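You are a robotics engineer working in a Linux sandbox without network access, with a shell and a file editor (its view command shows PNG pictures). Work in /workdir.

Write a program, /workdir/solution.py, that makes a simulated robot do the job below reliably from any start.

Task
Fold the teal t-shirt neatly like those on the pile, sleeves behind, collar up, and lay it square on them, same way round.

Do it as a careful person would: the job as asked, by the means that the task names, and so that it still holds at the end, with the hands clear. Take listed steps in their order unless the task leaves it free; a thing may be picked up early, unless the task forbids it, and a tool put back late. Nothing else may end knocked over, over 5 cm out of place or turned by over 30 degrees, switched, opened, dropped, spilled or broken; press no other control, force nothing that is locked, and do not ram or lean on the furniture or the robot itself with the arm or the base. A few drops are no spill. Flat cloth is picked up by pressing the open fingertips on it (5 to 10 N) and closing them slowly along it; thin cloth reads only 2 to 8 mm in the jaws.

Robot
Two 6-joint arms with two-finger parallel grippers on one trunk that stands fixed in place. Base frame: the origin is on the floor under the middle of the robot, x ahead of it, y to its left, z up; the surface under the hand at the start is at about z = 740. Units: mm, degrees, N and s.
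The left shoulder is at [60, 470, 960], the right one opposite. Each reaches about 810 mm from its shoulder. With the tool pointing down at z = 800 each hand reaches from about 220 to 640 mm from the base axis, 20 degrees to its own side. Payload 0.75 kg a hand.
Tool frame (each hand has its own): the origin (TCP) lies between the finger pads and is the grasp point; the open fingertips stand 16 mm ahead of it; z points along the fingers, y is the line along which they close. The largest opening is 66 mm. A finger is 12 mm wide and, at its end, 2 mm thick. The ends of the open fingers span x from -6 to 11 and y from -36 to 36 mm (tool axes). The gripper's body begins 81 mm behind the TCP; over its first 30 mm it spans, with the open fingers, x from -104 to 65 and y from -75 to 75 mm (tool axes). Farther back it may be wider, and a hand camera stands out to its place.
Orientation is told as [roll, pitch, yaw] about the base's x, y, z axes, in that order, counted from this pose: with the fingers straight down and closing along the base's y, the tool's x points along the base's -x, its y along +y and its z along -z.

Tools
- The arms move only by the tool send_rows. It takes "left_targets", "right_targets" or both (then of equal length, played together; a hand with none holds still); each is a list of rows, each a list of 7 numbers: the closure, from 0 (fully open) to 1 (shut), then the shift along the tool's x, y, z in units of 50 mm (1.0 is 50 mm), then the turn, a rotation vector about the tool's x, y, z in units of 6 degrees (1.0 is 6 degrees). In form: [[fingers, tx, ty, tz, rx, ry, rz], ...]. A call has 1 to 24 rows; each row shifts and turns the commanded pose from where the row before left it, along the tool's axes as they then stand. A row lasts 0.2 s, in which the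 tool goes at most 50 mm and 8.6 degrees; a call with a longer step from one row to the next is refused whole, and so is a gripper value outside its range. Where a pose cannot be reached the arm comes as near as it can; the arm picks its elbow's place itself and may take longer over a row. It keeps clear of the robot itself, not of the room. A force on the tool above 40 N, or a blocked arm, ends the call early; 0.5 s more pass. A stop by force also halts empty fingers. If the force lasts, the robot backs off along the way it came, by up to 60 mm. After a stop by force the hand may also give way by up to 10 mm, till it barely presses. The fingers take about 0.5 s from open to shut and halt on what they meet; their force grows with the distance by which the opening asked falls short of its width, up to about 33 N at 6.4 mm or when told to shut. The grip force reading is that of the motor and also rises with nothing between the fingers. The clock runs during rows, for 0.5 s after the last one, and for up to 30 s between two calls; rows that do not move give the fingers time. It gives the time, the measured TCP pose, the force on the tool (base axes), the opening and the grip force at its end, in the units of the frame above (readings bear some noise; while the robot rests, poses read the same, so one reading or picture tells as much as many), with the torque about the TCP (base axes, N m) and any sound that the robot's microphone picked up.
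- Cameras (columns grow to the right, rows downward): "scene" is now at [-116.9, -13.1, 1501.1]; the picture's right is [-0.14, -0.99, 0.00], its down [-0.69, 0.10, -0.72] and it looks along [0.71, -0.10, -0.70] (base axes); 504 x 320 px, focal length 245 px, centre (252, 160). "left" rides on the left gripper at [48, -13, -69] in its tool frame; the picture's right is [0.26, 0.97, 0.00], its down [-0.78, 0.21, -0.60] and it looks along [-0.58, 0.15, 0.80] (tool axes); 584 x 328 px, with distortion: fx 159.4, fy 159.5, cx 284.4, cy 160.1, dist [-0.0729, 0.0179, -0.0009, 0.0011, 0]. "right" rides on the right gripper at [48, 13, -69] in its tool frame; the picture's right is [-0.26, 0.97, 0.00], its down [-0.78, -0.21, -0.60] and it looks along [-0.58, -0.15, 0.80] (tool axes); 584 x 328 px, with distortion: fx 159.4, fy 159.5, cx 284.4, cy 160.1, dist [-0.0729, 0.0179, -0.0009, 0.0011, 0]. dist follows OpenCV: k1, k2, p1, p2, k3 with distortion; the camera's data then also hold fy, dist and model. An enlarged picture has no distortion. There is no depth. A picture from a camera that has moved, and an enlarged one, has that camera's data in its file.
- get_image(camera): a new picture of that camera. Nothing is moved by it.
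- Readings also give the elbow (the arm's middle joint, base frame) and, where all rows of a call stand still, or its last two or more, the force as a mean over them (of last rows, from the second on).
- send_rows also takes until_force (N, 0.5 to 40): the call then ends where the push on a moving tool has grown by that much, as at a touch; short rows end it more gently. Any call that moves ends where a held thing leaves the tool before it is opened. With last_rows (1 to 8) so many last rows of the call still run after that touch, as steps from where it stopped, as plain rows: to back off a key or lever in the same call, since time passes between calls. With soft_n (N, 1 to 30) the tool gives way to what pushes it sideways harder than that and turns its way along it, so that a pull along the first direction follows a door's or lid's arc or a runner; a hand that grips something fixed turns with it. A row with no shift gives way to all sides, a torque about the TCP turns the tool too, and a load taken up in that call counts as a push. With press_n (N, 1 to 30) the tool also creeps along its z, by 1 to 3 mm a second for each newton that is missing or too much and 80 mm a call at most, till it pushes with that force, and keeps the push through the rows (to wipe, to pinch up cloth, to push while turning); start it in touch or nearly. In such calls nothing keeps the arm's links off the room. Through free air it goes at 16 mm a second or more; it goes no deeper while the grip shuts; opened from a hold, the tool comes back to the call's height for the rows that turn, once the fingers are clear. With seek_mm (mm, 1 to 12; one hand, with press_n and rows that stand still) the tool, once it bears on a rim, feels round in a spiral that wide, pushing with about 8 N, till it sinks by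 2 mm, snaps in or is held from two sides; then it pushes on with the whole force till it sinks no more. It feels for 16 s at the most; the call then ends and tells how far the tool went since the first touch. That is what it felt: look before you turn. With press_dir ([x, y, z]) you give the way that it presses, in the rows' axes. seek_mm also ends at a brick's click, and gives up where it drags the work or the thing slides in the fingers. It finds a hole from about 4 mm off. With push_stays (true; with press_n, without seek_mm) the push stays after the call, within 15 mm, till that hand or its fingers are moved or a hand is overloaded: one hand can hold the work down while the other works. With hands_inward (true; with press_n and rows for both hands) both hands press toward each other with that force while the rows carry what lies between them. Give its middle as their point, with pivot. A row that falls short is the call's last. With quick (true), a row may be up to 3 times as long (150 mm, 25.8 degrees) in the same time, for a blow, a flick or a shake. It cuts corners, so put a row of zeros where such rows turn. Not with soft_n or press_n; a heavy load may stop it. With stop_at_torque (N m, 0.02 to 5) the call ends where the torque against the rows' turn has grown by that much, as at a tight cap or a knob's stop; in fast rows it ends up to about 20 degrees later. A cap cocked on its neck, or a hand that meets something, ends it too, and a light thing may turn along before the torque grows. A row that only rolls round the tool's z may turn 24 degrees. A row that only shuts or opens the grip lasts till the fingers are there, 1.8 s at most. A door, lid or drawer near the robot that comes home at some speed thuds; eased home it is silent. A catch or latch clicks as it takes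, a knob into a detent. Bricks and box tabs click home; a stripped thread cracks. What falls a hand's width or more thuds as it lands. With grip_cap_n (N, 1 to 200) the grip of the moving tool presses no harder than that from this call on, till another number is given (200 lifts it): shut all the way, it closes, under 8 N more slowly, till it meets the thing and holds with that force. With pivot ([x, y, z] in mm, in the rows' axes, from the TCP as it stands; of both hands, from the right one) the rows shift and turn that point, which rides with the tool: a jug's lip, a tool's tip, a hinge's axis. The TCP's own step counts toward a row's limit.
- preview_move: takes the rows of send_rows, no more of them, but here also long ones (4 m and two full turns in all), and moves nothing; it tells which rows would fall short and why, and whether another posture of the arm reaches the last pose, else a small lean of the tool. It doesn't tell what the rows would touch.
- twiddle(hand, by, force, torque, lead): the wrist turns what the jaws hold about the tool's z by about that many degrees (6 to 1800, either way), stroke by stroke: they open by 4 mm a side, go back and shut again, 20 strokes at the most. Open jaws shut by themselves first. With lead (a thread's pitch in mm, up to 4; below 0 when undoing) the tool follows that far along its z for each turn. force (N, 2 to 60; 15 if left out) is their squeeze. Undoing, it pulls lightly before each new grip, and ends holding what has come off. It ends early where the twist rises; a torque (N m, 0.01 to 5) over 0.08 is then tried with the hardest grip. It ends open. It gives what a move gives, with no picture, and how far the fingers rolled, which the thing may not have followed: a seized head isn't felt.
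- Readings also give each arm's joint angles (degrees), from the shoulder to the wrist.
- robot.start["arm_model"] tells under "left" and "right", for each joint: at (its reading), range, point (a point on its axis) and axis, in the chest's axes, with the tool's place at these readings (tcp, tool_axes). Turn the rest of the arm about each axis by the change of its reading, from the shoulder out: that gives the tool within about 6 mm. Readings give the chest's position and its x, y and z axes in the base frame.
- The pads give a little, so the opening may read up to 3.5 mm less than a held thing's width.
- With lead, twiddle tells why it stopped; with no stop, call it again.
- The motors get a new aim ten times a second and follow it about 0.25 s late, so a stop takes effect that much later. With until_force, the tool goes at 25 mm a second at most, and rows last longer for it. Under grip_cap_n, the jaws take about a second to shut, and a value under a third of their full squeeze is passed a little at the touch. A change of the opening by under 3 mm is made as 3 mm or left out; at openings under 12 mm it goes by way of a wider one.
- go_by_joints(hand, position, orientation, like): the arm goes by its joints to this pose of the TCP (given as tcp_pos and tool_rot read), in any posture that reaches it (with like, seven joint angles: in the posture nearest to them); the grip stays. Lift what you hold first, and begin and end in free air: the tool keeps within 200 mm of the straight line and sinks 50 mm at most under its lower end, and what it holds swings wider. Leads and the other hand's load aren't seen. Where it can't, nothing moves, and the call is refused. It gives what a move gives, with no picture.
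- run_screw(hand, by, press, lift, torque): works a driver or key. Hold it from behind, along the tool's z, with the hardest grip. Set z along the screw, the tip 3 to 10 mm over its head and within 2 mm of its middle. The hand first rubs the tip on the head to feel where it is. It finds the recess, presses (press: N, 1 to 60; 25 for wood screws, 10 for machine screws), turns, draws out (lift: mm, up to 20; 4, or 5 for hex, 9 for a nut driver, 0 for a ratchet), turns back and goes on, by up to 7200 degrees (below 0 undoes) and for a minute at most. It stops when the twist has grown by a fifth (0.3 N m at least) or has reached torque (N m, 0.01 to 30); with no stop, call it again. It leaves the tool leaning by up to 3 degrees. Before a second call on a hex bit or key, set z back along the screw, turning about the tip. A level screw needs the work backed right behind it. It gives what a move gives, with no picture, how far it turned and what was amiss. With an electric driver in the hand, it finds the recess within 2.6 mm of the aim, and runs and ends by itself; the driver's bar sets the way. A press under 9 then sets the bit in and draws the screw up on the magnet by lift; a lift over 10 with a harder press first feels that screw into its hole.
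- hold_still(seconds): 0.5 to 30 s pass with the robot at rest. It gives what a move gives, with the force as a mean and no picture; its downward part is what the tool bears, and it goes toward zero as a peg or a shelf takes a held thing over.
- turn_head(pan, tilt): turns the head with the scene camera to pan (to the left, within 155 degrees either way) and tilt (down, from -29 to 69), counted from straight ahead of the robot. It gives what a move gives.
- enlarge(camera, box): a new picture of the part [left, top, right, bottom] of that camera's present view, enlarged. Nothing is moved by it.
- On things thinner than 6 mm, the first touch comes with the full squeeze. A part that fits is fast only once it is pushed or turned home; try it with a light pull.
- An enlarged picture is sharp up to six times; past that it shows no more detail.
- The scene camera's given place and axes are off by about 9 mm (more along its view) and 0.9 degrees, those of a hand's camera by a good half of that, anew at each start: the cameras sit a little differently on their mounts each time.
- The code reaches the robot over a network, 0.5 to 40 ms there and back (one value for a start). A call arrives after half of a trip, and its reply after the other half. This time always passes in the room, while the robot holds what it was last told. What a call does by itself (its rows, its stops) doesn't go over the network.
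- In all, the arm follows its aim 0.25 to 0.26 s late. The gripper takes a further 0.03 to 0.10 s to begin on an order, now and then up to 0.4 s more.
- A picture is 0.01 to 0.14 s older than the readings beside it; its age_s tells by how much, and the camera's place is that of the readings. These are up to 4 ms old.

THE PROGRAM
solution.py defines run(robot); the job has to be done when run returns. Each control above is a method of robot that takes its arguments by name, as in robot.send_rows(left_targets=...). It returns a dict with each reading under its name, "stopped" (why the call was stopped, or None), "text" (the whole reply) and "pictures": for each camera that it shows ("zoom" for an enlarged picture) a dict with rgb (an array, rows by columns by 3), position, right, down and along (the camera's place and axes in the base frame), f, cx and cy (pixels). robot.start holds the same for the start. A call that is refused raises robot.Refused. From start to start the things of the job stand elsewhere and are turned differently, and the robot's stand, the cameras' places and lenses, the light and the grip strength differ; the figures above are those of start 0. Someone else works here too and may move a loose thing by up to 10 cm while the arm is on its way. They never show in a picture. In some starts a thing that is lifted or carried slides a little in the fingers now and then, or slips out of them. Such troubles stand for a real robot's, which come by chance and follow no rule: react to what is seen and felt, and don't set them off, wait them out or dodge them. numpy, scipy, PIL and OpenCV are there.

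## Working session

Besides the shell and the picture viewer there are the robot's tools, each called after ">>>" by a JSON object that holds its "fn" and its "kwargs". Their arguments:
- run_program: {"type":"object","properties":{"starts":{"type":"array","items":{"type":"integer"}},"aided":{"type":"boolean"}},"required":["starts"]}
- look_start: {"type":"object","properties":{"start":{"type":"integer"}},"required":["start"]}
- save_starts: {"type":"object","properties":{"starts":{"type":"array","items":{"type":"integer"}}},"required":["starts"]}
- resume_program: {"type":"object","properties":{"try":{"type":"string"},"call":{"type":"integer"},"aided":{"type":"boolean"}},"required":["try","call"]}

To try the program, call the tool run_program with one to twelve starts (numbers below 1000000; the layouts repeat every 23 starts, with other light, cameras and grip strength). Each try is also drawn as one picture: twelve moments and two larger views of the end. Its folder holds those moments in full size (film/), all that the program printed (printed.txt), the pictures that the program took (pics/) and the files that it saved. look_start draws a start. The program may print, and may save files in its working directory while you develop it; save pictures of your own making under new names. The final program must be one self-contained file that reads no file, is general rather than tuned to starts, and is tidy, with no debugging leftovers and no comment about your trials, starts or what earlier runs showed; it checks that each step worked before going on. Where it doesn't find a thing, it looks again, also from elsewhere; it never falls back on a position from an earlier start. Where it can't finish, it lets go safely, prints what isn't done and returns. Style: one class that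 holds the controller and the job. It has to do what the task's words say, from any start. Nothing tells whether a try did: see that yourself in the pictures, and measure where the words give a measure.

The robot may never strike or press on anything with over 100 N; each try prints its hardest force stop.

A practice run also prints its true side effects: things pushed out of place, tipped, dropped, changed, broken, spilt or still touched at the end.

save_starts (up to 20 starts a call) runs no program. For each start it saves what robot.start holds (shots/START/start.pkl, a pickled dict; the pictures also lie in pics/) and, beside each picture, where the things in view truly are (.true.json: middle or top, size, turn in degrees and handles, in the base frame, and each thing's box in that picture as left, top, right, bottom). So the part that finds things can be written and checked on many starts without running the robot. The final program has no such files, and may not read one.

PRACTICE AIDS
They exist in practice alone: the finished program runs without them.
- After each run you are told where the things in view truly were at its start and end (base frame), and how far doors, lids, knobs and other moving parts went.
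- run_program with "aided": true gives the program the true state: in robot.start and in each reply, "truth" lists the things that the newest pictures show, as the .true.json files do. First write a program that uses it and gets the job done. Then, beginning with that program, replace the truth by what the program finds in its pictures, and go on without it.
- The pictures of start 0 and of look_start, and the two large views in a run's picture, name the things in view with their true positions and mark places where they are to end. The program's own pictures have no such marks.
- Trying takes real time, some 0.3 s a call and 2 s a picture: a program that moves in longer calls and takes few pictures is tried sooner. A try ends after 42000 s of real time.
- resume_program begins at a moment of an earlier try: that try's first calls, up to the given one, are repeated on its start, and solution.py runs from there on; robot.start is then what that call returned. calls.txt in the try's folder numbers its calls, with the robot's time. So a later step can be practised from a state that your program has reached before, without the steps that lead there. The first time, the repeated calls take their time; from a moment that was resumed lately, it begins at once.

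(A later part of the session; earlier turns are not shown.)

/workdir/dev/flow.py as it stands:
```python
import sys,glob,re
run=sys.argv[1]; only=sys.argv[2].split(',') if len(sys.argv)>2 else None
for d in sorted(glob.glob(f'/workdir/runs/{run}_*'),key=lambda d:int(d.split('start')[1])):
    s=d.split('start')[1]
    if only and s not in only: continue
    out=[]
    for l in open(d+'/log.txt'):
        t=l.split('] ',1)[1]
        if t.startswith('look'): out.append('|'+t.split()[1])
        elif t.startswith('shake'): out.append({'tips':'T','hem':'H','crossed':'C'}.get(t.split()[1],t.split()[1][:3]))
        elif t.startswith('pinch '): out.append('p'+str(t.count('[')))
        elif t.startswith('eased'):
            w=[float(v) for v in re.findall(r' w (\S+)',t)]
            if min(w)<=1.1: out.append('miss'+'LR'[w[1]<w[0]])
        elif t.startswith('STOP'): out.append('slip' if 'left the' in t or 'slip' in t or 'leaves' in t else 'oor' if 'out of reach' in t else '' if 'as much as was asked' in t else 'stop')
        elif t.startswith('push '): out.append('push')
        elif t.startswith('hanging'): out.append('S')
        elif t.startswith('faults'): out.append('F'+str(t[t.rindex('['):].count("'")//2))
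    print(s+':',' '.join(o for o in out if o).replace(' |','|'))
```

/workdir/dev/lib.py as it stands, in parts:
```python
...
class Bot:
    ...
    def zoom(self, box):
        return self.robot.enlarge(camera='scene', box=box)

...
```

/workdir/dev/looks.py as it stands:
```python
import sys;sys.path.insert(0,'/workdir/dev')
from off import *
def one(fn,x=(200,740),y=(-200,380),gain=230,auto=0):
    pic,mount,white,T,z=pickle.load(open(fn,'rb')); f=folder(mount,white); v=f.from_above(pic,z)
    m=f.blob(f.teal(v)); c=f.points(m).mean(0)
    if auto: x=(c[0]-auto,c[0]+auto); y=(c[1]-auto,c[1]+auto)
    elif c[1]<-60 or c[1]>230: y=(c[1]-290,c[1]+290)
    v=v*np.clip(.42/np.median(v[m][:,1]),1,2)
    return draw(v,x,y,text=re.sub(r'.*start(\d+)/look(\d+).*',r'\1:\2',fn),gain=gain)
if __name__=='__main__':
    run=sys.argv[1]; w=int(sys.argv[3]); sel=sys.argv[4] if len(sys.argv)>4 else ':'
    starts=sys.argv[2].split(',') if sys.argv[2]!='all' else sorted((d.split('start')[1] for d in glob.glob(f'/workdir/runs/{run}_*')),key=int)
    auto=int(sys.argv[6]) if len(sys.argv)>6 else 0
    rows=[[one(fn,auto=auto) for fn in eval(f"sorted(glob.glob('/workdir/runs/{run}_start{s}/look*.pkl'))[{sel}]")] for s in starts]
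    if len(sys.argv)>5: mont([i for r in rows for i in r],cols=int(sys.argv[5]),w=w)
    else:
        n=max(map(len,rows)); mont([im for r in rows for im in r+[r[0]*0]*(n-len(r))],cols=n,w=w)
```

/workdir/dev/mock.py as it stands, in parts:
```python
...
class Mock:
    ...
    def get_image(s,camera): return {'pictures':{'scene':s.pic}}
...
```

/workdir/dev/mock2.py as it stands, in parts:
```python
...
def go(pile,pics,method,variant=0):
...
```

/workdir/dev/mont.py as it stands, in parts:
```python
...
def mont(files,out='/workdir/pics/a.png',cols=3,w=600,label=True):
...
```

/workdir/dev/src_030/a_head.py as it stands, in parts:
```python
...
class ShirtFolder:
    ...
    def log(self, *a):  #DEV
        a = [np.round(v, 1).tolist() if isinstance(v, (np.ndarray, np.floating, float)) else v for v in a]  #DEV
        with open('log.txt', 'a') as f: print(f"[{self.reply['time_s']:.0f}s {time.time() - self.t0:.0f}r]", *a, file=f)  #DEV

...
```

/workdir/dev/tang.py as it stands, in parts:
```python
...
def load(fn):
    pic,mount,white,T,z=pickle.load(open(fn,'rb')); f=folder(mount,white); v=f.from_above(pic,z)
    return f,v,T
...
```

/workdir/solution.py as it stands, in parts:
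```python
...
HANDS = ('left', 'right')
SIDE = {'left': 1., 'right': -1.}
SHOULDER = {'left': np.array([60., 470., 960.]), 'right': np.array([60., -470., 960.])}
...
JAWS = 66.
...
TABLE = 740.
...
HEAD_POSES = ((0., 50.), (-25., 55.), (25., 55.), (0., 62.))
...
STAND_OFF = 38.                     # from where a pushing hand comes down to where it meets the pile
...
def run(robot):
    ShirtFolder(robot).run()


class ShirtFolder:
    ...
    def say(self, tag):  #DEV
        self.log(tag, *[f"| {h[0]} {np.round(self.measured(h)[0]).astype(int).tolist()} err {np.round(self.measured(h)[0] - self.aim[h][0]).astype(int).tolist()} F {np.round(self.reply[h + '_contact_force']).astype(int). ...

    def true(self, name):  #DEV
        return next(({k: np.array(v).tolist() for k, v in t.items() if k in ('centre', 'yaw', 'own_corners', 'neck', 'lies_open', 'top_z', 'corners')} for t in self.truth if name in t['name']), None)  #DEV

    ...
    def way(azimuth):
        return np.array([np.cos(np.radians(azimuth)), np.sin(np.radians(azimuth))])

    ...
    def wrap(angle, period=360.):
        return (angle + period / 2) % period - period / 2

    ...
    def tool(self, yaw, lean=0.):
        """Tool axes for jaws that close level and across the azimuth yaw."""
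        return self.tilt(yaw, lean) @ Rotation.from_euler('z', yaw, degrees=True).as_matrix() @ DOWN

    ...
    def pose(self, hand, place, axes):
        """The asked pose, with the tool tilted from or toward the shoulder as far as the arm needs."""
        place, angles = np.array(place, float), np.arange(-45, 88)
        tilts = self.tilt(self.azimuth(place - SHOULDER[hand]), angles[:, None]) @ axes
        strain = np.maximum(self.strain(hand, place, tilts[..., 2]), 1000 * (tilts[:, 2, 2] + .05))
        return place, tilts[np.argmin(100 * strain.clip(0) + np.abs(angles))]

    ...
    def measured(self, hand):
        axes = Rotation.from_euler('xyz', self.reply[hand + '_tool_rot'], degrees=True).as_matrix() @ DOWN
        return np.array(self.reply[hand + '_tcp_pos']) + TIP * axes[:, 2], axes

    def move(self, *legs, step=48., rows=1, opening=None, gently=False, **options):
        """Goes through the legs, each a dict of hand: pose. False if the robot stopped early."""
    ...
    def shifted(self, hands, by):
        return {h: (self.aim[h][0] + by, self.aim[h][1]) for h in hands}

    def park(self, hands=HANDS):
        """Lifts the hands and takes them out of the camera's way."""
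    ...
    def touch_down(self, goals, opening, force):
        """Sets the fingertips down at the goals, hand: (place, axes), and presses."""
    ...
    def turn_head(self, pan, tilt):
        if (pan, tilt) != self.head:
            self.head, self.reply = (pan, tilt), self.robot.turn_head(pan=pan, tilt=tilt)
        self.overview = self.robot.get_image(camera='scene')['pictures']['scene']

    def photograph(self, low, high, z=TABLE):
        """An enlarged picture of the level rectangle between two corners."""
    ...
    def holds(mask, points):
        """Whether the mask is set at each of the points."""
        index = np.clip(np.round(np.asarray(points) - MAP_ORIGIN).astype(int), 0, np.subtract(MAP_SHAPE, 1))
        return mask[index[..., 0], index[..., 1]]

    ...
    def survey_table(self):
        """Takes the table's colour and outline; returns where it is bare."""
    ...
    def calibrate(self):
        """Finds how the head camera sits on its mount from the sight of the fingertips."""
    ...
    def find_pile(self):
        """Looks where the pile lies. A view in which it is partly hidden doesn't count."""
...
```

View /workdir/pics/a.png

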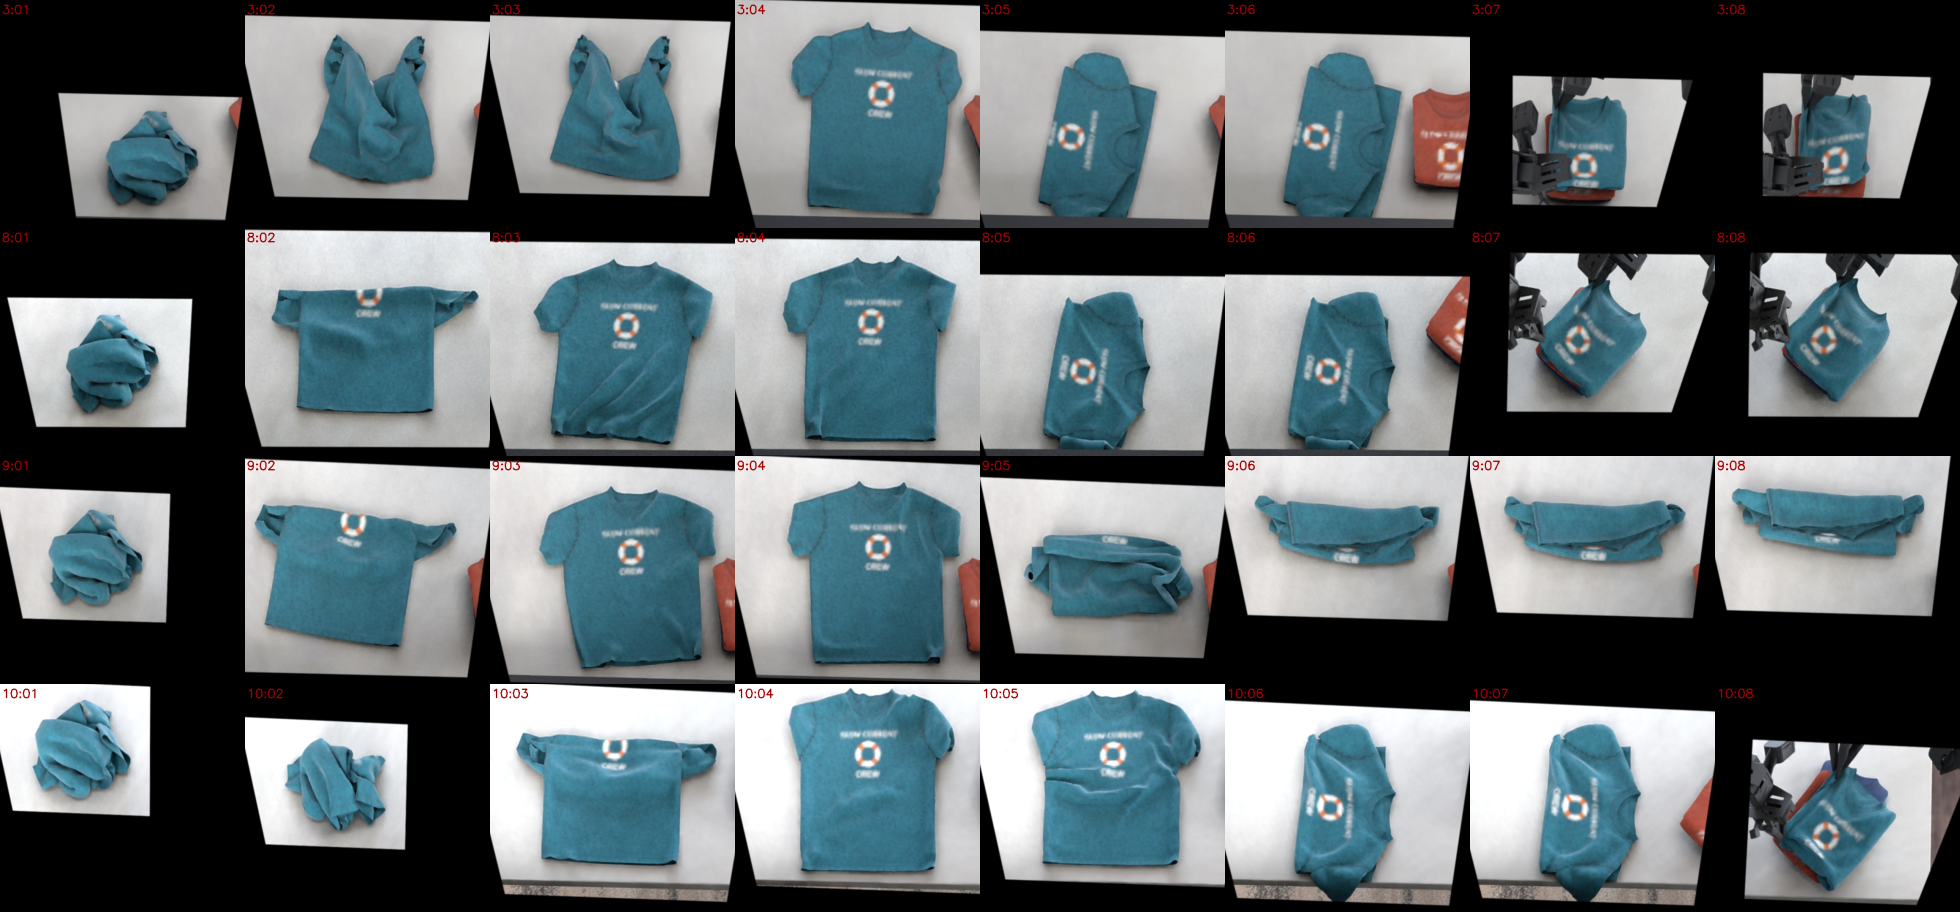

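```bash
cd /workdir; grep -E '\] (pile|push|pushing|pushed|pressed)' runs/031_start10/log.txt | tail -14 | cut -c1-330; echo; python3 - <<'E'
import re,glob,ast,numpy as np
for d in sorted(glob.glob('/workdir/runs/031_*'),key=lambda d:int(d.split('start')[1])):
    out=[]
    for l in open(d+'/log.txt'):
        if '] pile ' in l or '] packet' in l:
            T=[ast.literal_eval(t) for t in re.findall(r'\{.*?\}',l)]
            if len(T)==2:
                a=np.radians(T[0]['yaw']+90); F=np.array([[np.cos(a),np.sin(a)],[-np.sin(a),np.cos(a)]]); v=(F@(np.array(T[1]['centre'][:2])-T[0]['centre'][:2])).round().astype(int).tolist()+[round(T[1]['yaw']-T[0]['yaw'])]
                if not out or out[-1]!=v: out.append(v)
    print(d.split('start')[1],out)
E
python3 dev/flow.py 027 | grep ' C '
```

```text
[75s 493r] pressed | l [342, 238, 745] err [-2, -2, 2] F [-2, 2, 12] w 45.4 g 0 | r [329, -50, 738] err [-1, -5, 2] F [-3, -5, 10] w 45.4 g 0
[102s 673r] pressed | l [516, 207, 744] err [0, 3, 2] F [-3, 2, 10] w 46.1 g 0 | r [518, -74, 740] err [-2, -4, 2] F [-3, -2, 6] w 45.9 g 0
[118s 764r] pressed | l [514, 203, 744] err [-6, 0, 2] F [-5, 3, 9] w 46.2 g 0 | r [514, -71, 740] err [1, -7, 2] F [-4, -4, 7] w 45.4 g 0
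[141s 978r] pile [531.4, -304.4] -14.0 [220.5, 178.5] None None
[141s 978r] push [628.6, -369.0] [487.4, -352.4] 163.6 136.0 [424.1, -243.2] -44.0
[147s 981r] pressed | l [301, 639, 1028] err [1, -1, -6] F [1, 1, 0] w 28.1 g 0 | r [665, -381, 746] err [-6, -4, 2] F [2, 0, 9] w 65.9 g 0
[150s 984r] pushing | l [301, 639, 1028] err [1, -1, -6] F [2, 1, 1] w 28.1 g 0 | r [561, -369, 756] err [-3, -7, 0] F [3, 0, 0] w 65.9 g 0
[152s 987r] pushing | l [300, 639, 1028] err [0, -1, -6] F [1, 1, 0] w 28.1 g 0 | r [485, -348, 754] err [-2, -5, 6] F [4, 0, 6] w 65.9 g 0
[152s 988r] pushing | l [300, 639, 1028] err [0, -1, -6] F [1, 1, 0] w 28.1 g 0 | r [485, -347, 754] err [-1, -4, 11] F [1, -1, 10] w 65.7 g 0
[152s 988r] pushed | l [300, 639, 1028] err [0, -1, -6] F [1, 1, 0] w 28.1 g 0 | r [485, -347, 754] err [-1, -4, 11] F [1, -1, 10] w 65.7 g 0
[156s 992r] pile [417.5, -240.1] -40.0 [219.5, 183.1] None None
[156s 994r] pile [417.5, -240.0] -40.0 [219.5, 182.9] None None
[164s 1027r] pressed | l [541, 170, 749] err [-1, 0, 2] F [-4, 2, 10] w 61.9 g 0 | r [526, 24, 744] err [-4, -10, 2] F [-9, -7, 9] w 61.5 g 0
[173s 1170r] pile [417.6, -240.0] -40.1 [219.5, 183.1] {'centre': [424.0, -241.0, 771.0], 'yaw': -129.0} None

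0 [[11, -8, -2], [8, -4, -2]]
1 [[10, -11, -3]]
3 [[11, -7, -3]]
4 [[7, -6, -3]]
5 [[11, -9, -3], [5, -3, -3]]
6 [[12, -4, -2], [7, -1, -2]]
8 [[11, -12, -3], [7, -4, -2], [6, -4, -2]]
9 []
10 [[84, 6, 15], [83, 6, 14], [82, 6, 14], [83, 6, 15], [82, 6, 15]]
13 [[7, -3, -2], [5, -6, -2], [5, -6, -3]]
15 [[14, -3, -3]]
16 [[9, -10, -2], [14, 1, -2]]
3: |1 T p2|2 H p2|3 p2 oor|4 push|5 p2 S|6 F2|7|8 p1|9 T p2|10 p1|11 T p2|12 T p2|13 T p2|14 H p2|15 H p2|16 H p2|17 T p2 missR|18 T p2|19 H p2|20 C p2|21 p2 oor|22 T p2|23 H p2|24 p2 oor|25 T p2|26 T p2|27 T p2|28 T p2|29 H p2|30 T p2|31 H p2|32 H p2|33
5: |1 T p2|2 H p2|3 p2 oor|4 push|5 p2 S|6 F3|7|8 p1|9 T p2|10 T p2|11 T p2 missR|12 T p2|13 H p2|14 p2 oor|15 push|16 p2 S|17 F1|18|19 p1|20 T p2|21 T p2|22 T p2|23 T p2|24 H p2|25 C p2|26 p2 oor|27 T p2|28 T p2|29 T p2|30 H p2|31 H p2|32 H p2|33 T p2|34 T p2|35 T p2|36 H p2|37 p2|38 p2 S|39 F1|40|41 p1|42 T p2|43 T p2|44 T p2|45 T p2|46 H p2|47 H p2|48 H p2|49 T p2|50 T p2|51 H p2|52 T p2|53 H p2|54 H p2|55 H p2|56 T p2|57 T p2|58 H p2|59 T p2 oor|60 T p2|61 H p2 slip|62 T p2|63 H p2|64 p2|65 push push
8: |1 T p2|2 H p2|3 p2 oor|4 push push|5 p2 S|6 F1|7|8 p1|9 T p2|10 T p2|11 T p2|12 H p2|13 T p2 missR|14 T p2|15 H p2|16 C p2|17 p2 oor|18 H p2|19 T p2|20 H p2|21 p2|22 p2 S|23 F6|24|25 p1|26 T p2|27 T p2|28 T p2|29 T p2|30 H p2|31 p2|32 p2 S|33 F6|34|35 p1|36 T p2|37 T p2|38 H p2|39 T p2|40 T p2|41 T p2|42 T p2|43 T p2|44 T p2|45 H p2|46 p2 oor|47 p2 S|48 F6 push|49 push|50
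9: |1 T p2|2 H p2|3 p2|4 push|5 p2 S|6 F5|7|8 p1|9 T p2|10 T p2|11 T p2|12 H p2|13 p2 oor|14 p2 S|15 F1|16|17 p1|18 T p2|19 T p2 missR|20 T p2 missR|21 T p2 missR|22 T p2 missR|23 T p2|24 T p2 missR|25 T p2|26 H p2|27 T p2|28 H p2|29 p2 oor|30 push|31 p2 S|32 F2|33|34 p1|35 T p2|36 T p2|37 T p2|38 T p2|39 T p2|40 T p2 oor|41 H p2|42 C p2|43 p2 oor|44 T p2|45 T p2|46 T p2|47 T p2|48 H p2|49 C p2|50 p2 oor|51 T p2|52 T p2|53 T p2|54 T p2|55 H p2|56 C p2|57 p2 oor|58 T p2|59 H p2|60 p2 oor|61
10: |1 p1 missR|2 T p2|3 H p2|4 p2 oor|5 push|6 p2 S|7 F3|8|9 p1|10 T p2|11 T p2|12 T p2|13 H p2|14 T p2 missR|15 T p2|16 H p2|17 C p2|18 p2 oor|19 T p2|20 H p2|21 p2 oor|22 p2 S|23 F2|24|25 p1|26 T p2|27 T p2|28 H p2|29 T p2|30 H p2|31 p2 oor|32 p2 S|33 F5|34|35 p1|36 T p2|37 T p2|38 T p2|39 T p2|40 H p2|41 C p2|42 p2 oor|43 H p2|44 T p2|45 H p2|46 p2|47 p2 S|48 F5 push|49 push|50
13: |1 T p2|2 H p2|3 p2 oor|4 push push|5 p2 S|6 F3|7|8 p1|9 T p2|10 T p2|11 T p2|12 T p2|13 H p2|14 C p2|15 p2 oor|16 T p2|17 T p2|18 T p2|19 H p2|20 T p2|21 T p2|22 T p2|23 H p2|24 C p2|25 p2 oor|26 T p2 slip|27 T p2|28 T p2|29 H p2|30 C p2|31 p2 oor|32 T p2|33 T p2|34 H p2|35 push push
15: |1 T p2|2 H p2|3 p2 oor|4 push|5 p2 S|6 F2|7|8 p1|9 T p2|10 T p2|11 T p2|12 T p2|13 T p2|14 H p2|15 C p2|16 p2 oor|17 T p2|18 T p2|19 H p2|20 T p2|21 H p2|22 T p2|23 T p2|24 H p2|25 p2 oor|26 p2 S|27 F6|28|29 p1|30 T p2 oor|31 H p2|32 T p2|33 T p2|34 T p2|35 T p2|36 H p2|37 C p2|38 p2 oor|39 p2 oor|40 push|41 p2 S|42 F1|43|44 p1|45 T p2|46 T p2|47 T p2|48 H p2|49 p2 oor|50 p2 S|51 F2 push|52
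```

```bash
cd /workdir; grep -h 'out of reach' runs/031_start9/calls.txt | head -3 | cut -c1-600; head -c 1500 runs/031_start9/calls.txt; grep -h STOP runs/0{27,30,31}_*/log.txt | grep -o "(row [0-9]*: [^)]*)" | sed 's/row [0-9]*: //; s/[0-9.]* mm and [0-9.]* degrees//' | sort | uniq -c | sort -rn | head
```

```text
1 3.3 s send_rows
2 4.1 s go_by_joints
3 4.8 s go_by_joints
4 6.1 s turn_head
5 6.1 s get_image
6 9.2 s send_rows
7 9.2 s enlarge
8 9.2 s enlarge
9 11.0 s send_rows
10 11.0 s enlarge
11 11.0 s enlarge
12 12.7 s send_rows
13 12.7 s enlarge
14 12.7 s enlarge
15 16.3 s send_rows
16 17.0 s go_by_joints
17 17.7 s go_by_joints
18 17.7 s get_image
19 17.8 s enlarge
20 18.0 s get_image
21 18.1 s enlarge
22 18.2 s get_image
23 18.3 s enlarge
24 22.6 s send_rows
25 23.7 s send_rows
26 24.8 s send_rows
27 25.9 s send_rows
28 27.1 s send_rows
29 28.2 s send_rows
30 31.7 s send_rows
31 39.2 s send_rows
32 41.0 s send_rows
33 44.0 s send_rows
34 45.3 s send_rows
35 46.3 s send_rows
36 49.8 s send_rows
37 50.5 s go_by_joints
38 51.2 s go_by_joints
39 51.2 s get_image
40 51.3 s enlarge
41 51.5 s get_image
42 51.6 s enlarge
43 55.9 s send_rows
44 57.0 s send_rows
45 58.1 s send_rows
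46 59.2 s send_rows
47 60.4 s send_rows
48 61.5 s send_rows
49 64.6 s send_rows
50 65.6 s send_rows
51 68.1 s send_rows
52 72.8 s send_rows
53 74.1 s send_rows
54 75.0 s send_rows
55 78.3 s send_rows
56 79.0 s go_by_joints
57 79.8 s go_by_joints
58 79.8 s get_image
59 79.8 s enlarge
60 79.9 s get_image
61 80.0 s enlarge
62 83.5 s send_rows
63 84.6 s send_rows
64 85.8 s send_rows
65 87.0 s send_rows
66 88.2 s send_rows
67 89.2 s send_rows
68 92.2 s send_rows
69 94.0 s send_rows
70 96.7 s send_rows
71 101.3 s send_rows
72 102.7 s send_rows
73 103.5 s send_rows
74 107.1 s send_rows
75 107.8 s go_by_joints
76 108.6 s      55 (joint 6 at its end (1 is at the shoulder)
      4 (the arm would meet the robot's body; short by )
      4 (joint 2 at its end (1 is at the shoulder)
      2 (the arm is stretched; short by )
      1 (the arm would meet the other arm; short by )
      1 (joint 5 at its end (1 is at the shoulder)
```

```bash
cd /workdir; cat dev/plan.py; python3 dev/plan.py; cat shots/10/pics/*scene*.true.json 2>/dev/null | head -c 2500; ls runs/031_start10/pics | head -50
```

```text
"""push planner over all pile homes"""
import sys;sys.path.insert(0,'/workdir/dev')
from decide import *
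import json
f,sh,T,z=shirt_of('/workdir/runs/026_start0/look05.pkl')
def one(home,tag,show):
    f.pile=home; f.home=None; f.find_pile=lambda:None; P=[]
    f.push=lambda c,h:P.append((len(c)*5,round(h[0]),round(h[-1])))
    try: f.fetch_pile(sh); ok='ok'
    except RuntimeError as e: ok='FAIL'
    there=f.pile; o=f.out_of_reach(*there); n=len(P); back=f.return_pile(lambda:None)
    if show or ok!='ok' or not back or o>0: print(tag,home[0].round(),round(home[1]),'->',there[0].round(),round(there[1]),'oor',round(float(o)),ok,P[:n],'| back',P[n:],round(float(f.displacement(*f.pile))),back)
    return len(P)
for s in range(20):
    th=json.load(open(glob.glob(f'/workdir/shots/{s}/pics/*scene.true.json')[0]))['things']
    r=[t for t in th if 'folded' in t['name']]; r=max(r,key=lambda t:t['centre'][2])
    one((np.array(r['centre'][:2]),f.wrap(r['yaw']+90)),s,s in (4,8,10,13,17))
rng=np.random.default_rng(0)
N=[one((rng.uniform([320,-420],[545,-175]),rng.uniform(-32,32)),'r',False) for _ in range(150)]
print(np.bincount(N))
4 [ 453. -315.] -20 -> [ 501. -216.] -42 oor -20 ok [(105, 68, 48)] | back [(105, 230, 250)] 2 True
8 [ 430. -385.] -11 -> [ 503. -206.] -38 oor -19 ok [(190, 78, 52)] | back [(190, 233, 259)] 2 True
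10 [ 542. -304.] -13 -> [ 425. -240.] -43 oor -25 ok [(130, 165, 137)] | back [(130, -40, -13)] 3 True
13 [ 450. -357.] -25 -> [ 516. -251.] -55 oor -12 ok [(120, 63, 35)] | back [(120, 217, 245)] 3 True
17 [ 469. -318.] 13 -> [ 472. -150.] -14 oor -23 ok [(165, 101, 76)] | back [(165, 257, 283)] 2 True
r [ 324. -221.] 26 -> [ 313. -136.] 6 oor 16 ok [(80, 114, 96)] | back [(80, 278, 291)] 8 True
r [ 541. -252.] 10 -> [ 505. -120.] 4 oor 7 ok [(130, 99, 94)] | back [(130, 275, 280)] 1 True
r [ 514. -180.] 29 -> [ 490. -114.] 12 oor 13 ok [(65, 117, 102)] | back [(65, 285, 299)] 2 True
r [ 353. -182.] 25 -> [ 339. -139.] 14 oor 12 ok [(40, 113, 104)] | back [(40, 287, 295)] 1 True
r [ 536. -329.] 3 -> [ 492. -122.] 3 oor 1 ok [(205, 93, 93)] | back [(205, 273, 273)] 0 True
r [ 518. -295.] -10 -> [ 490. -121.] 11 oor 16 ok [(170, 81, 101)] | back [(170, 280, 260)] 2 True
r [ 508. -326.] -11 -> [ 488. -126.] 5 oor 6 ok [(195, 80, 95)] | back [(195, 274, 259)] 1 True
r [ 544. -229.] -1 -> [ 542. -173.] -12 oor 33 FAIL [(50, 87, 78)] | back [(50, 260, 269)] 2 True
r [ 409. -177.] 27 -> [ 399. -154.] 21 oor 33 FAIL [(20, 115, 111)] | back [(20, 293, 297)] 1 True
[ 10   1 133   2   4]
{"time_s": 0.0, "things": [{"name": "teal crew t-shirt", "centre": [557.0, 186.0, 768.0], "corners": [[577.0, 283.0, 778.0], [480.0, 277.0, 753.0], [524.0, 79.0, 751.0], [664.0, 119.0, 747.0]], "top_z": 813.0, "own_corners": [[498.0, 214.0, 742.0], [511.0, 123.0, 742.0], [537.0, 91.0, 741.0], [527.0, 274.0, 741.0]], "lies_open": 0.21, "neck": [652.0, 149.0, 742.0], "box": [233, 178, 286, 216]}, {"name": "folded red crew t-shirt", "centre": [542.0, -304.0, 771.0], "size": [189.0, 229.0, 21.0], "yaw": -103.0, "tilt": 0, "foot_top_z": [761.0, 782.0], "box": [358, 199, 414, 258]}, {"name": "folded blue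 crew t-shirt", "centre": [550.0, -317.0, 750.0], "size": [189.0, 229.0, 21.0], "yaw": -105.0, "tilt": 0, "foot_top_z": [738.0, 762.0], "box": [357, 220, 414, 260]}]}000_left.json
000_left.png
000_right.json
000_right.png
000_scene.json
000_scene.png
006_scene.json
006_scene.png
008_zoom.json
008_zoom.png
009_zoom.json
009_zoom.png
011_zoom.json
011_zoom.png
012_zoom.json
012_zoom.png
015_zoom.json
015_zoom.png
016_zoom.json
016_zoom.png
021_scene.json
021_scene.png
022_zoom.json
022_zoom.png
023_scene.json
023_scene.png
024_zoom.json
024_zoom.png
025_scene.json
025_scene.png
026_zoom.json
026_zoom.png
041_scene.json
041_scene.png
042_zoom.json
042_zoom.png
043_scene.json
043_scene.png
044_zoom.json
044_zoom.png
064_scene.json
064_scene.png
065_zoom.json
065_zoom.png
066_scene.json
066_scene.png
067_zoom.json
067_zoom.png
086_scene.json
086_scene.png
```

```bash
cd /workdir; python3 - <<'E'
import sys;sys.path.insert(0,'/workdir/dev')
from sdat import *
d='/workdir/runs/031_start10/'
Z=sorted(glob.glob(d+'pics/*zoom.png')); C=[l.split() for l in open(d+'calls.txt') if 'enlarge' in l]
ims=[cv2.imread(z) for z,c in zip(Z,C) if 140<float(c[1])<158 and True]
print([ (z[-12:],c[:2]) for z,c in zip(Z,C) if 140<float(c[1])<175])
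F=sorted(glob.glob(d+'film/*')); print(F)
mont([cv2.resize(i,(600,500)) for i in ims],cols=3,w=600)
E
```

```text
[('121_zoom.png', ['100', '141.3']), ('123_zoom.png', ['102', '141.7']), ('136_zoom.png', ['114', '156.6']), ('138_zoom.png', ['116', '156.9']), ('140_zoom.png', ['118', '157.2']), ('150_zoom.png', ['127', '172.7']), ('152_zoom.png', ['129', '172.8'])]
['/workdir/runs/031_start10/film/00_0s.png', '/workdir/runs/031_start10/film/01_18s.png', '/workdir/runs/031_start10/film/02_36s.png', '/workdir/runs/031_start10/film/03_50s.png', '/workdir/runs/031_start10/film/04_75s.png', '/workdir/runs/031_start10/film/05_96s.png', '/workdir/runs/031_start10/film/06_132s.png', '/workdir/runs/031_start10/film/07_150s.png', '/workdir/runs/031_start10/film/08_183s.png', '/workdir/runs/031_start10/film/09_214s.png', '/workdir/runs/031_start10/film/10_250s.png', '/workdir/runs/031_start10/film/11_258s.png']
```

View /workdir/pics/a.png

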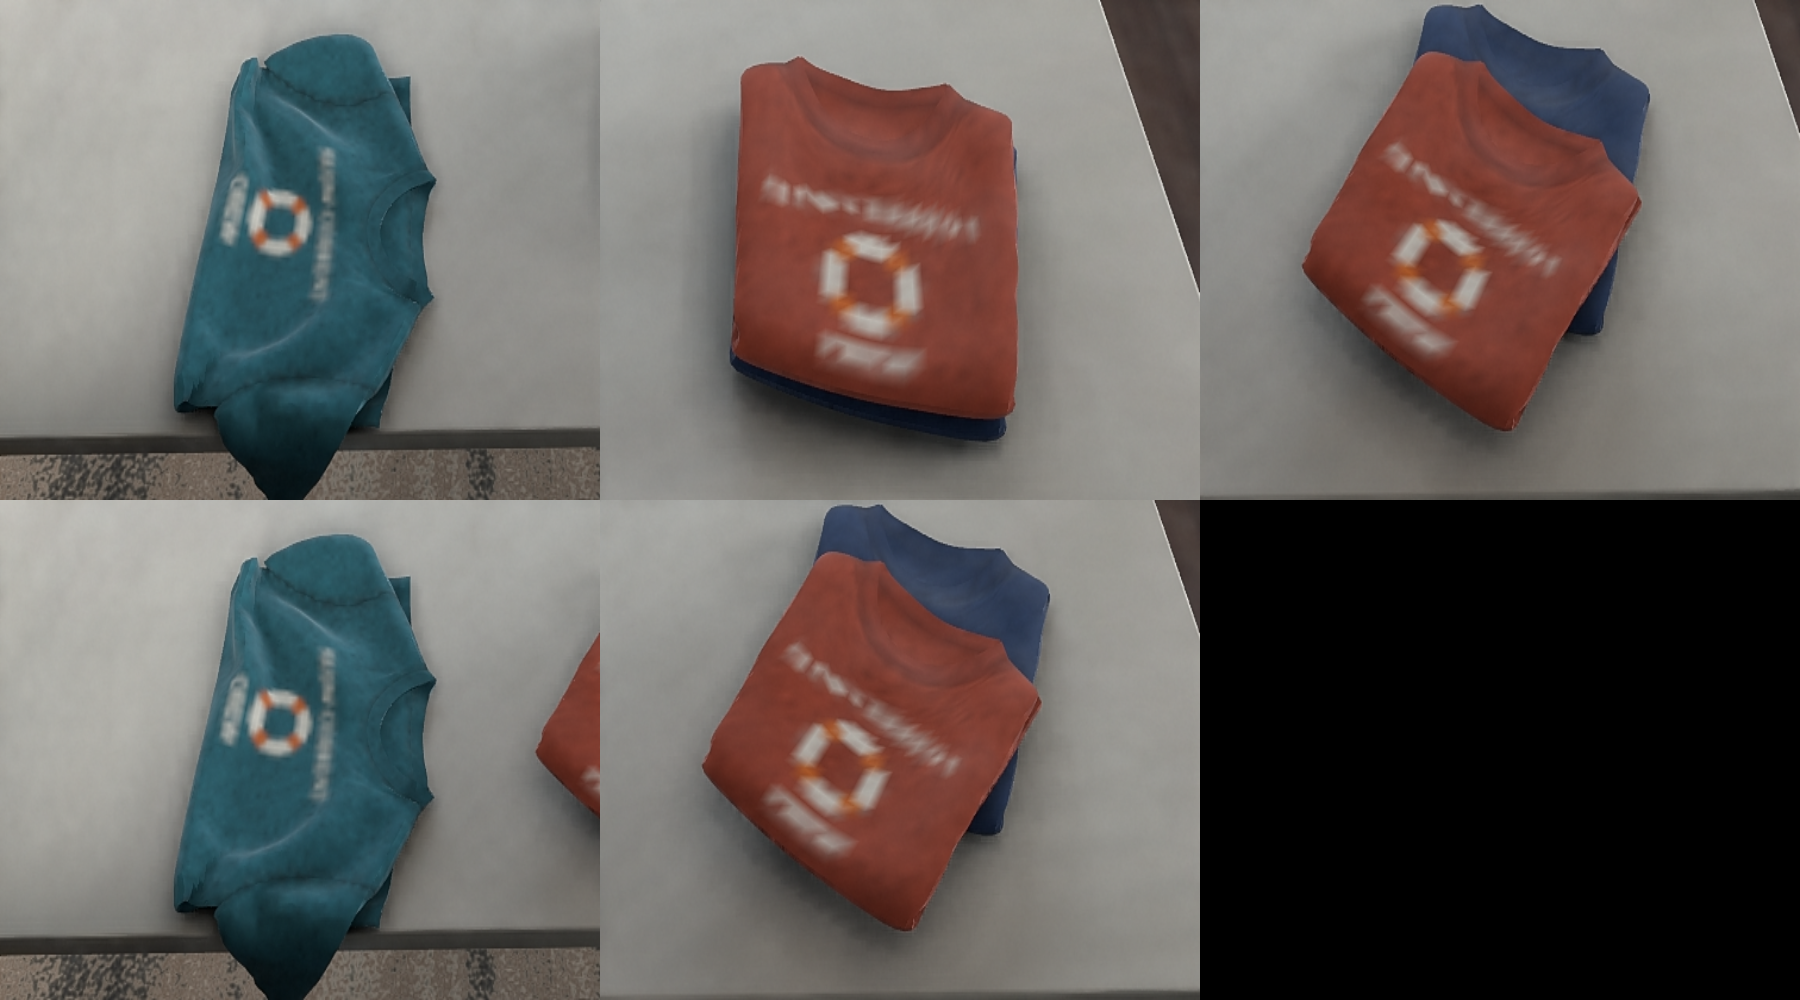

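```bash
cd /workdir; cp -r dev/src dev/src_031; cat dev/src/t_x.py; cat > dev/x1.py <<'E'

    def experiment(self):
        import pickle
        self.park()
        self.turn_head(*HEAD_POSES[0])
        room = cv2.distanceTransform(self.survey_table().astype(np.uint8), cv2.DIST_L2, 5)
        eye = np.array(self.overview['position'])
        spots = {h: [] for h in HANDS}
        for h, wish in itertools.product(HANDS, ((300, 100), (290, 330), (560, 330), (520, 100))):
            grid = np.array([(x, SIDE[h] * y) for x in range(280, 600, 20) for y in range(100, 500, 20)], float)
            backdrop = eye[:2] + (grid - eye[:2]) * 1.07
            cost = (np.linalg.norm(grid * [1, SIDE[h]] - wish, axis=1) + 20 * np.maximum(0, 50 - np.minimum(self.holds(room, backdrop), self.holds(room, grid)))
                    + 3 * np.maximum(0, np.linalg.norm(grid - SHOULDER[h][:2], axis=1) - 600))
            spots[h].append([*grid[np.argmin(cost)], TABLE])
        data = []
        for pair in zip(*spots.values()):
            for kind in 'AB':
                tools = {h: self.tool(self.azimuth(spot - eye), 10) if kind == 'A' else self.tool(-90 * SIDE[h], 25) for h, spot in zip(HANDS, pair)}
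                self.touch_down({h: (spot, tools[h]) for h, spot in zip(HANDS, pair)}, 0, 2)
                touch = {h: self.measured(h) for h in HANDS}
                self.move(self.shifted(HANDS, [0, 0, 50]), rows=2)
                for h in HANDS:
                    place, axes = self.measured(h)
                    data.append(dict(kind=kind, hand=h, touch=touch[h], place=place, axes=axes, picture=self.photograph(place[:2] - 70, place[:2] + 70, place[2])))
                self.move(self.shifted(HANDS, [0, 0, 80]))
        pickle.dump((data, self.white), open('sights.pkl', 'wb'))
        self.calibrate()

        def truth(tag):
            self.truth = self.robot.get_image(camera='scene').get('truth', []) + self.robot.get_image(camera='right').get('truth', [])
            self.log('T', tag, self.true('red'), self.true('blue'))

        def slide(contacts, headings):
            hand, halfway = 'right', len(contacts) // 2
            off = self.wrap(headings[halfway] - self.azimuth(contacts[halfway] - SHOULDER[hand][:2]))
            tools = [self.tool(heading, 22) if abs(off) <= 90 else self.tool(heading + 180, -26) for heading in headings]
            self.touch_down({hand: ([*(contacts[0] - STAND_OFF * self.way(headings[0])), TABLE], tools[0])}, JAWS, 2)
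            stops = list(zip(contacts + 5 * self.way(headings).T, tools))[::-4][::-1]
            for stage in [stops[first:first + 3] for first in range(0, len(stops), 3)] + [stops[-1:]]:
                place = self.measured(hand)[0]
                self.aim[hand][0][2] = place[2]
                lag = np.clip(self.aim[hand][0] - place, -15, 15)
                self.move(*[{hand: self.pose(hand, [*spot, place[2]] + lag, axes)} for spot, axes in stage], step=15, press_n=1)
                self.say('pushing')
            truth('slid')
            self.move({hand: self.pose(hand, self.aim[hand][0] + [*(-35 * self.way(headings[-1])), 15], tools[-1])})
            self.park([hand])

        self.find_pile(); truth('start')
        middle, azimuth = self.pile
        if middle[0] < 400:
            steps = np.arange(0, 70, 5.)
            slide(middle + (101 - steps[:, None]) * self.way(azimuth - 90), np.full(len(steps), azimuth + 90))
            self.find_pile(); truth('side')
            middle, azimuth = self.pile
        steps = np.arange(0, np.clip(middle[0] - 330, 50, 120), 5.)
        slide(middle + (121 - steps[:, None]) * self.way(azimuth), np.full(len(steps), azimuth + 180))
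        self.find_pile(); truth('collar')
        middle, azimuth = self.pile
        axes = self.tool(azimuth)
        self.touch_down({'right': ([*middle, TABLE + 42], axes)}, JAWS, 8)
        self.move(self.shifted(['right'], [*(60 * self.way(azimuth)), 0]), step=10, press_n=8); self.say('dragged')
        self.move(self.shifted(['right'], [0, 0, 40]))
        self.park(); self.find_pile(); truth('top')
E
cat dev/src/[a-r]_*.py dev/x1.py | sed 's/ShirtFolder(robot).run()/ShirtFolder(robot).experiment()/' > solution.py; python3 - <<'E'
import sys;sys.path.insert(0,'/workdir/dev')
from mock2 import *
L=lambda p:pickle.load(open('/workdir/runs/'+p,'rb'))
S.ShirtFolder.survey_table=lambda s:np.ones(S.MAP_SHAPE,bool)
go((np.array([342.,-359.]),0.),[L('031_start0/look01.pkl')],'experiment')
E
```

```text
    def run(self):
        self.resume(); self.lane = 70
        self.finish()Traceback (most recent call last):
  File "<stdin>", line 5, in <module>
  File "/workdir/dev/mock2.py", line 14, in go
    f.look=nxt; f.variant=variant; f.park(); print(getattr(f,method)()); print('time',m.t,'calls',m.calls)
                                                   ~~~~~~~^^^^^^^^^^
AttributeError: 'ShirtFolder' object has no attribute 'experiment'
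```

```bash
cd /workdir && ls && ls dev dev/src && wc -l dev/src/*.py dev/x1.py && cat dev/build.sh && cat dev/x1.py
```

```text
__pycache__
dev
pics
runs
shots
solution.py
start0
dev:
bias.py
build.sh
c1.py
decide.py
e1.py
e10.py
e11.py
e2.py
e3.py
e4.py
e5.py
e6.py
e7.py
e8.py
e9.py
fin.py
flow.py
h.py
hang.py
held.py
lib.py
looks.py
m1.py
mock.py
mock2.py
mont.py
neat.py
off.py
ortho.py
plan.py
pushes.py
rev.py
sdat.py
seq.py
show.sh
src
src_025
src_026
src_027
src_030
src_031
strip.py
sum.py
tang.py
tests.py
vis.py
x.sh
x1.py
xdat.py

dev/src:
a_head.py
b_move.py
c_see.py
d_pile.py
e_shirt.py
f_hold.py
g_job.py
t_x.py
  133 dev/src/a_head.py
   63 dev/src/b_move.py
  142 dev/src/c_see.py
  127 dev/src/d_pile.py
   97 dev/src/e_shirt.py
  135 dev/src/f_hold.py
  245 dev/src/g_job.py
    4 dev/src/t_x.py
   64 dev/x1.py
 1010 total
cd /workdir; cat dev/src/[a-r]_*.py > solution.py; python3 -m py_compile solution.py && wc -l solution.py

    def experiment(self):
        import pickle
        self.park()
        self.turn_head(*HEAD_POSES[0])
        room = cv2.distanceTransform(self.survey_table().astype(np.uint8), cv2.DIST_L2, 5)
        eye = np.array(self.overview['position'])
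        spots = {h: [] for h in HANDS}
        for h, wish in itertools.product(HANDS, ((300, 100), (290, 330), (560, 330), (520, 100))):
            grid = np.array([(x, SIDE[h] * y) for x in range(280, 600, 20) for y in range(100, 500, 20)], float)
            backdrop = eye[:2] + (grid - eye[:2]) * 1.07
            cost = (np.linalg.norm(grid * [1, SIDE[h]] - wish, axis=1) + 20 * np.maximum(0, 50 - np.minimum(self.holds(room, backdrop), self.holds(room, grid)))
                    + 3 * np.maximum(0, np.linalg.norm(grid - SHOULDER[h][:2], axis=1) - 600))
            spots[h].append([*grid[np.argmin(cost)], TABLE])
        data = []
        for pair in zip(*spots.values()):
            for kind in 'AB':
                tools = {h: self.tool(self.azimuth(spot - eye), 10) if kind == 'A' else self.tool(-90 * SIDE[h], 25) for h, spot in zip(HANDS, pair)}
                self.touch_down({h: (spot, tools[h]) for h, spot in zip(HANDS, pair)}, 0, 2)
                touch = {h: self.measured(h) for h in HANDS}
                self.move(self.shifted(HANDS, [0, 0, 50]), rows=2)
                for h in HANDS:
                    place, axes = self.measured(h)
                    data.append(dict(kind=kind, hand=h, touch=touch[h], place=place, axes=axes, picture=self.photograph(place[:2] - 70, place[:2] + 70, place[2])))
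                self.move(self.shifted(HANDS, [0, 0, 80]))
        pickle.dump((data, self.white), open('sights.pkl', 'wb'))
        self.calibrate()

        def truth(tag):
            self.truth = self.robot.get_image(camera='scene').get('truth', []) + self.robot.get_image(camera='right').get('truth', [])
            self.log('T', tag, self.true('red'), self.true('blue'))

        def slide(contacts, headings):
            hand, halfway = 'right', len(contacts) // 2
            off = self.wrap(headings[halfway] - self.azimuth(contacts[halfway] - SHOULDER[hand][:2]))
            tools = [self.tool(heading, 22) if abs(off) <= 90 else self.tool(heading + 180, -26) for heading in headings]
            self.touch_down({hand: ([*(contacts[0] - STAND_OFF * self.way(headings[0])), TABLE], tools[0])}, JAWS, 2)
            stops = list(zip(contacts + 5 * self.way(headings).T, tools))[::-4][::-1]
            for stage in [stops[first:first + 3] for first in range(0, len(stops), 3)] + [stops[-1:]]:
                place = self.measured(hand)[0]
                self.aim[hand][0][2] = place[2]
                lag = np.clip(self.aim[hand][0] - place, -15, 15)
                self.move(*[{hand: self.pose(hand, [*spot, place[2]] + lag, axes)} for spot, axes in stage], step=15, press_n=1)
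                self.say('pushing')
            truth('slid')
            self.move({hand: self.pose(hand, self.aim[hand][0] + [*(-35 * self.way(headings[-1])), 15], tools[-1])})
            self.park([hand])

        self.find_pile(); truth('start')
        middle, azimuth = self.pile
        if middle[0] < 400:
            steps = np.arange(0, 70, 5.)
            slide(middle + (101 - steps[:, None]) * self.way(azimuth - 90), np.full(len(steps), azimuth + 90))
            self.find_pile(); truth('side')
            middle, azimuth = self.pile
        steps = np.arange(0, np.clip(middle[0] - 330, 50, 120), 5.)
        slide(middle + (121 - steps[:, None]) * self.way(azimuth), np.full(len(steps), azimuth + 180))
        self.find_pile(); truth('collar')
        middle, azimuth = self.pile
        axes = self.tool(azimuth)
        self.touch_down({'right': ([*middle, TABLE + 42], axes)}, JAWS, 8)
        self.move(self.shifted(['right'], [*(60 * self.way(azimuth)), 0]), step=10, press_n=8); self.say('dragged')
        self.move(self.shifted(['right'], [0, 0, 40]))
        self.park(); self.find_pile(); truth('top')
```

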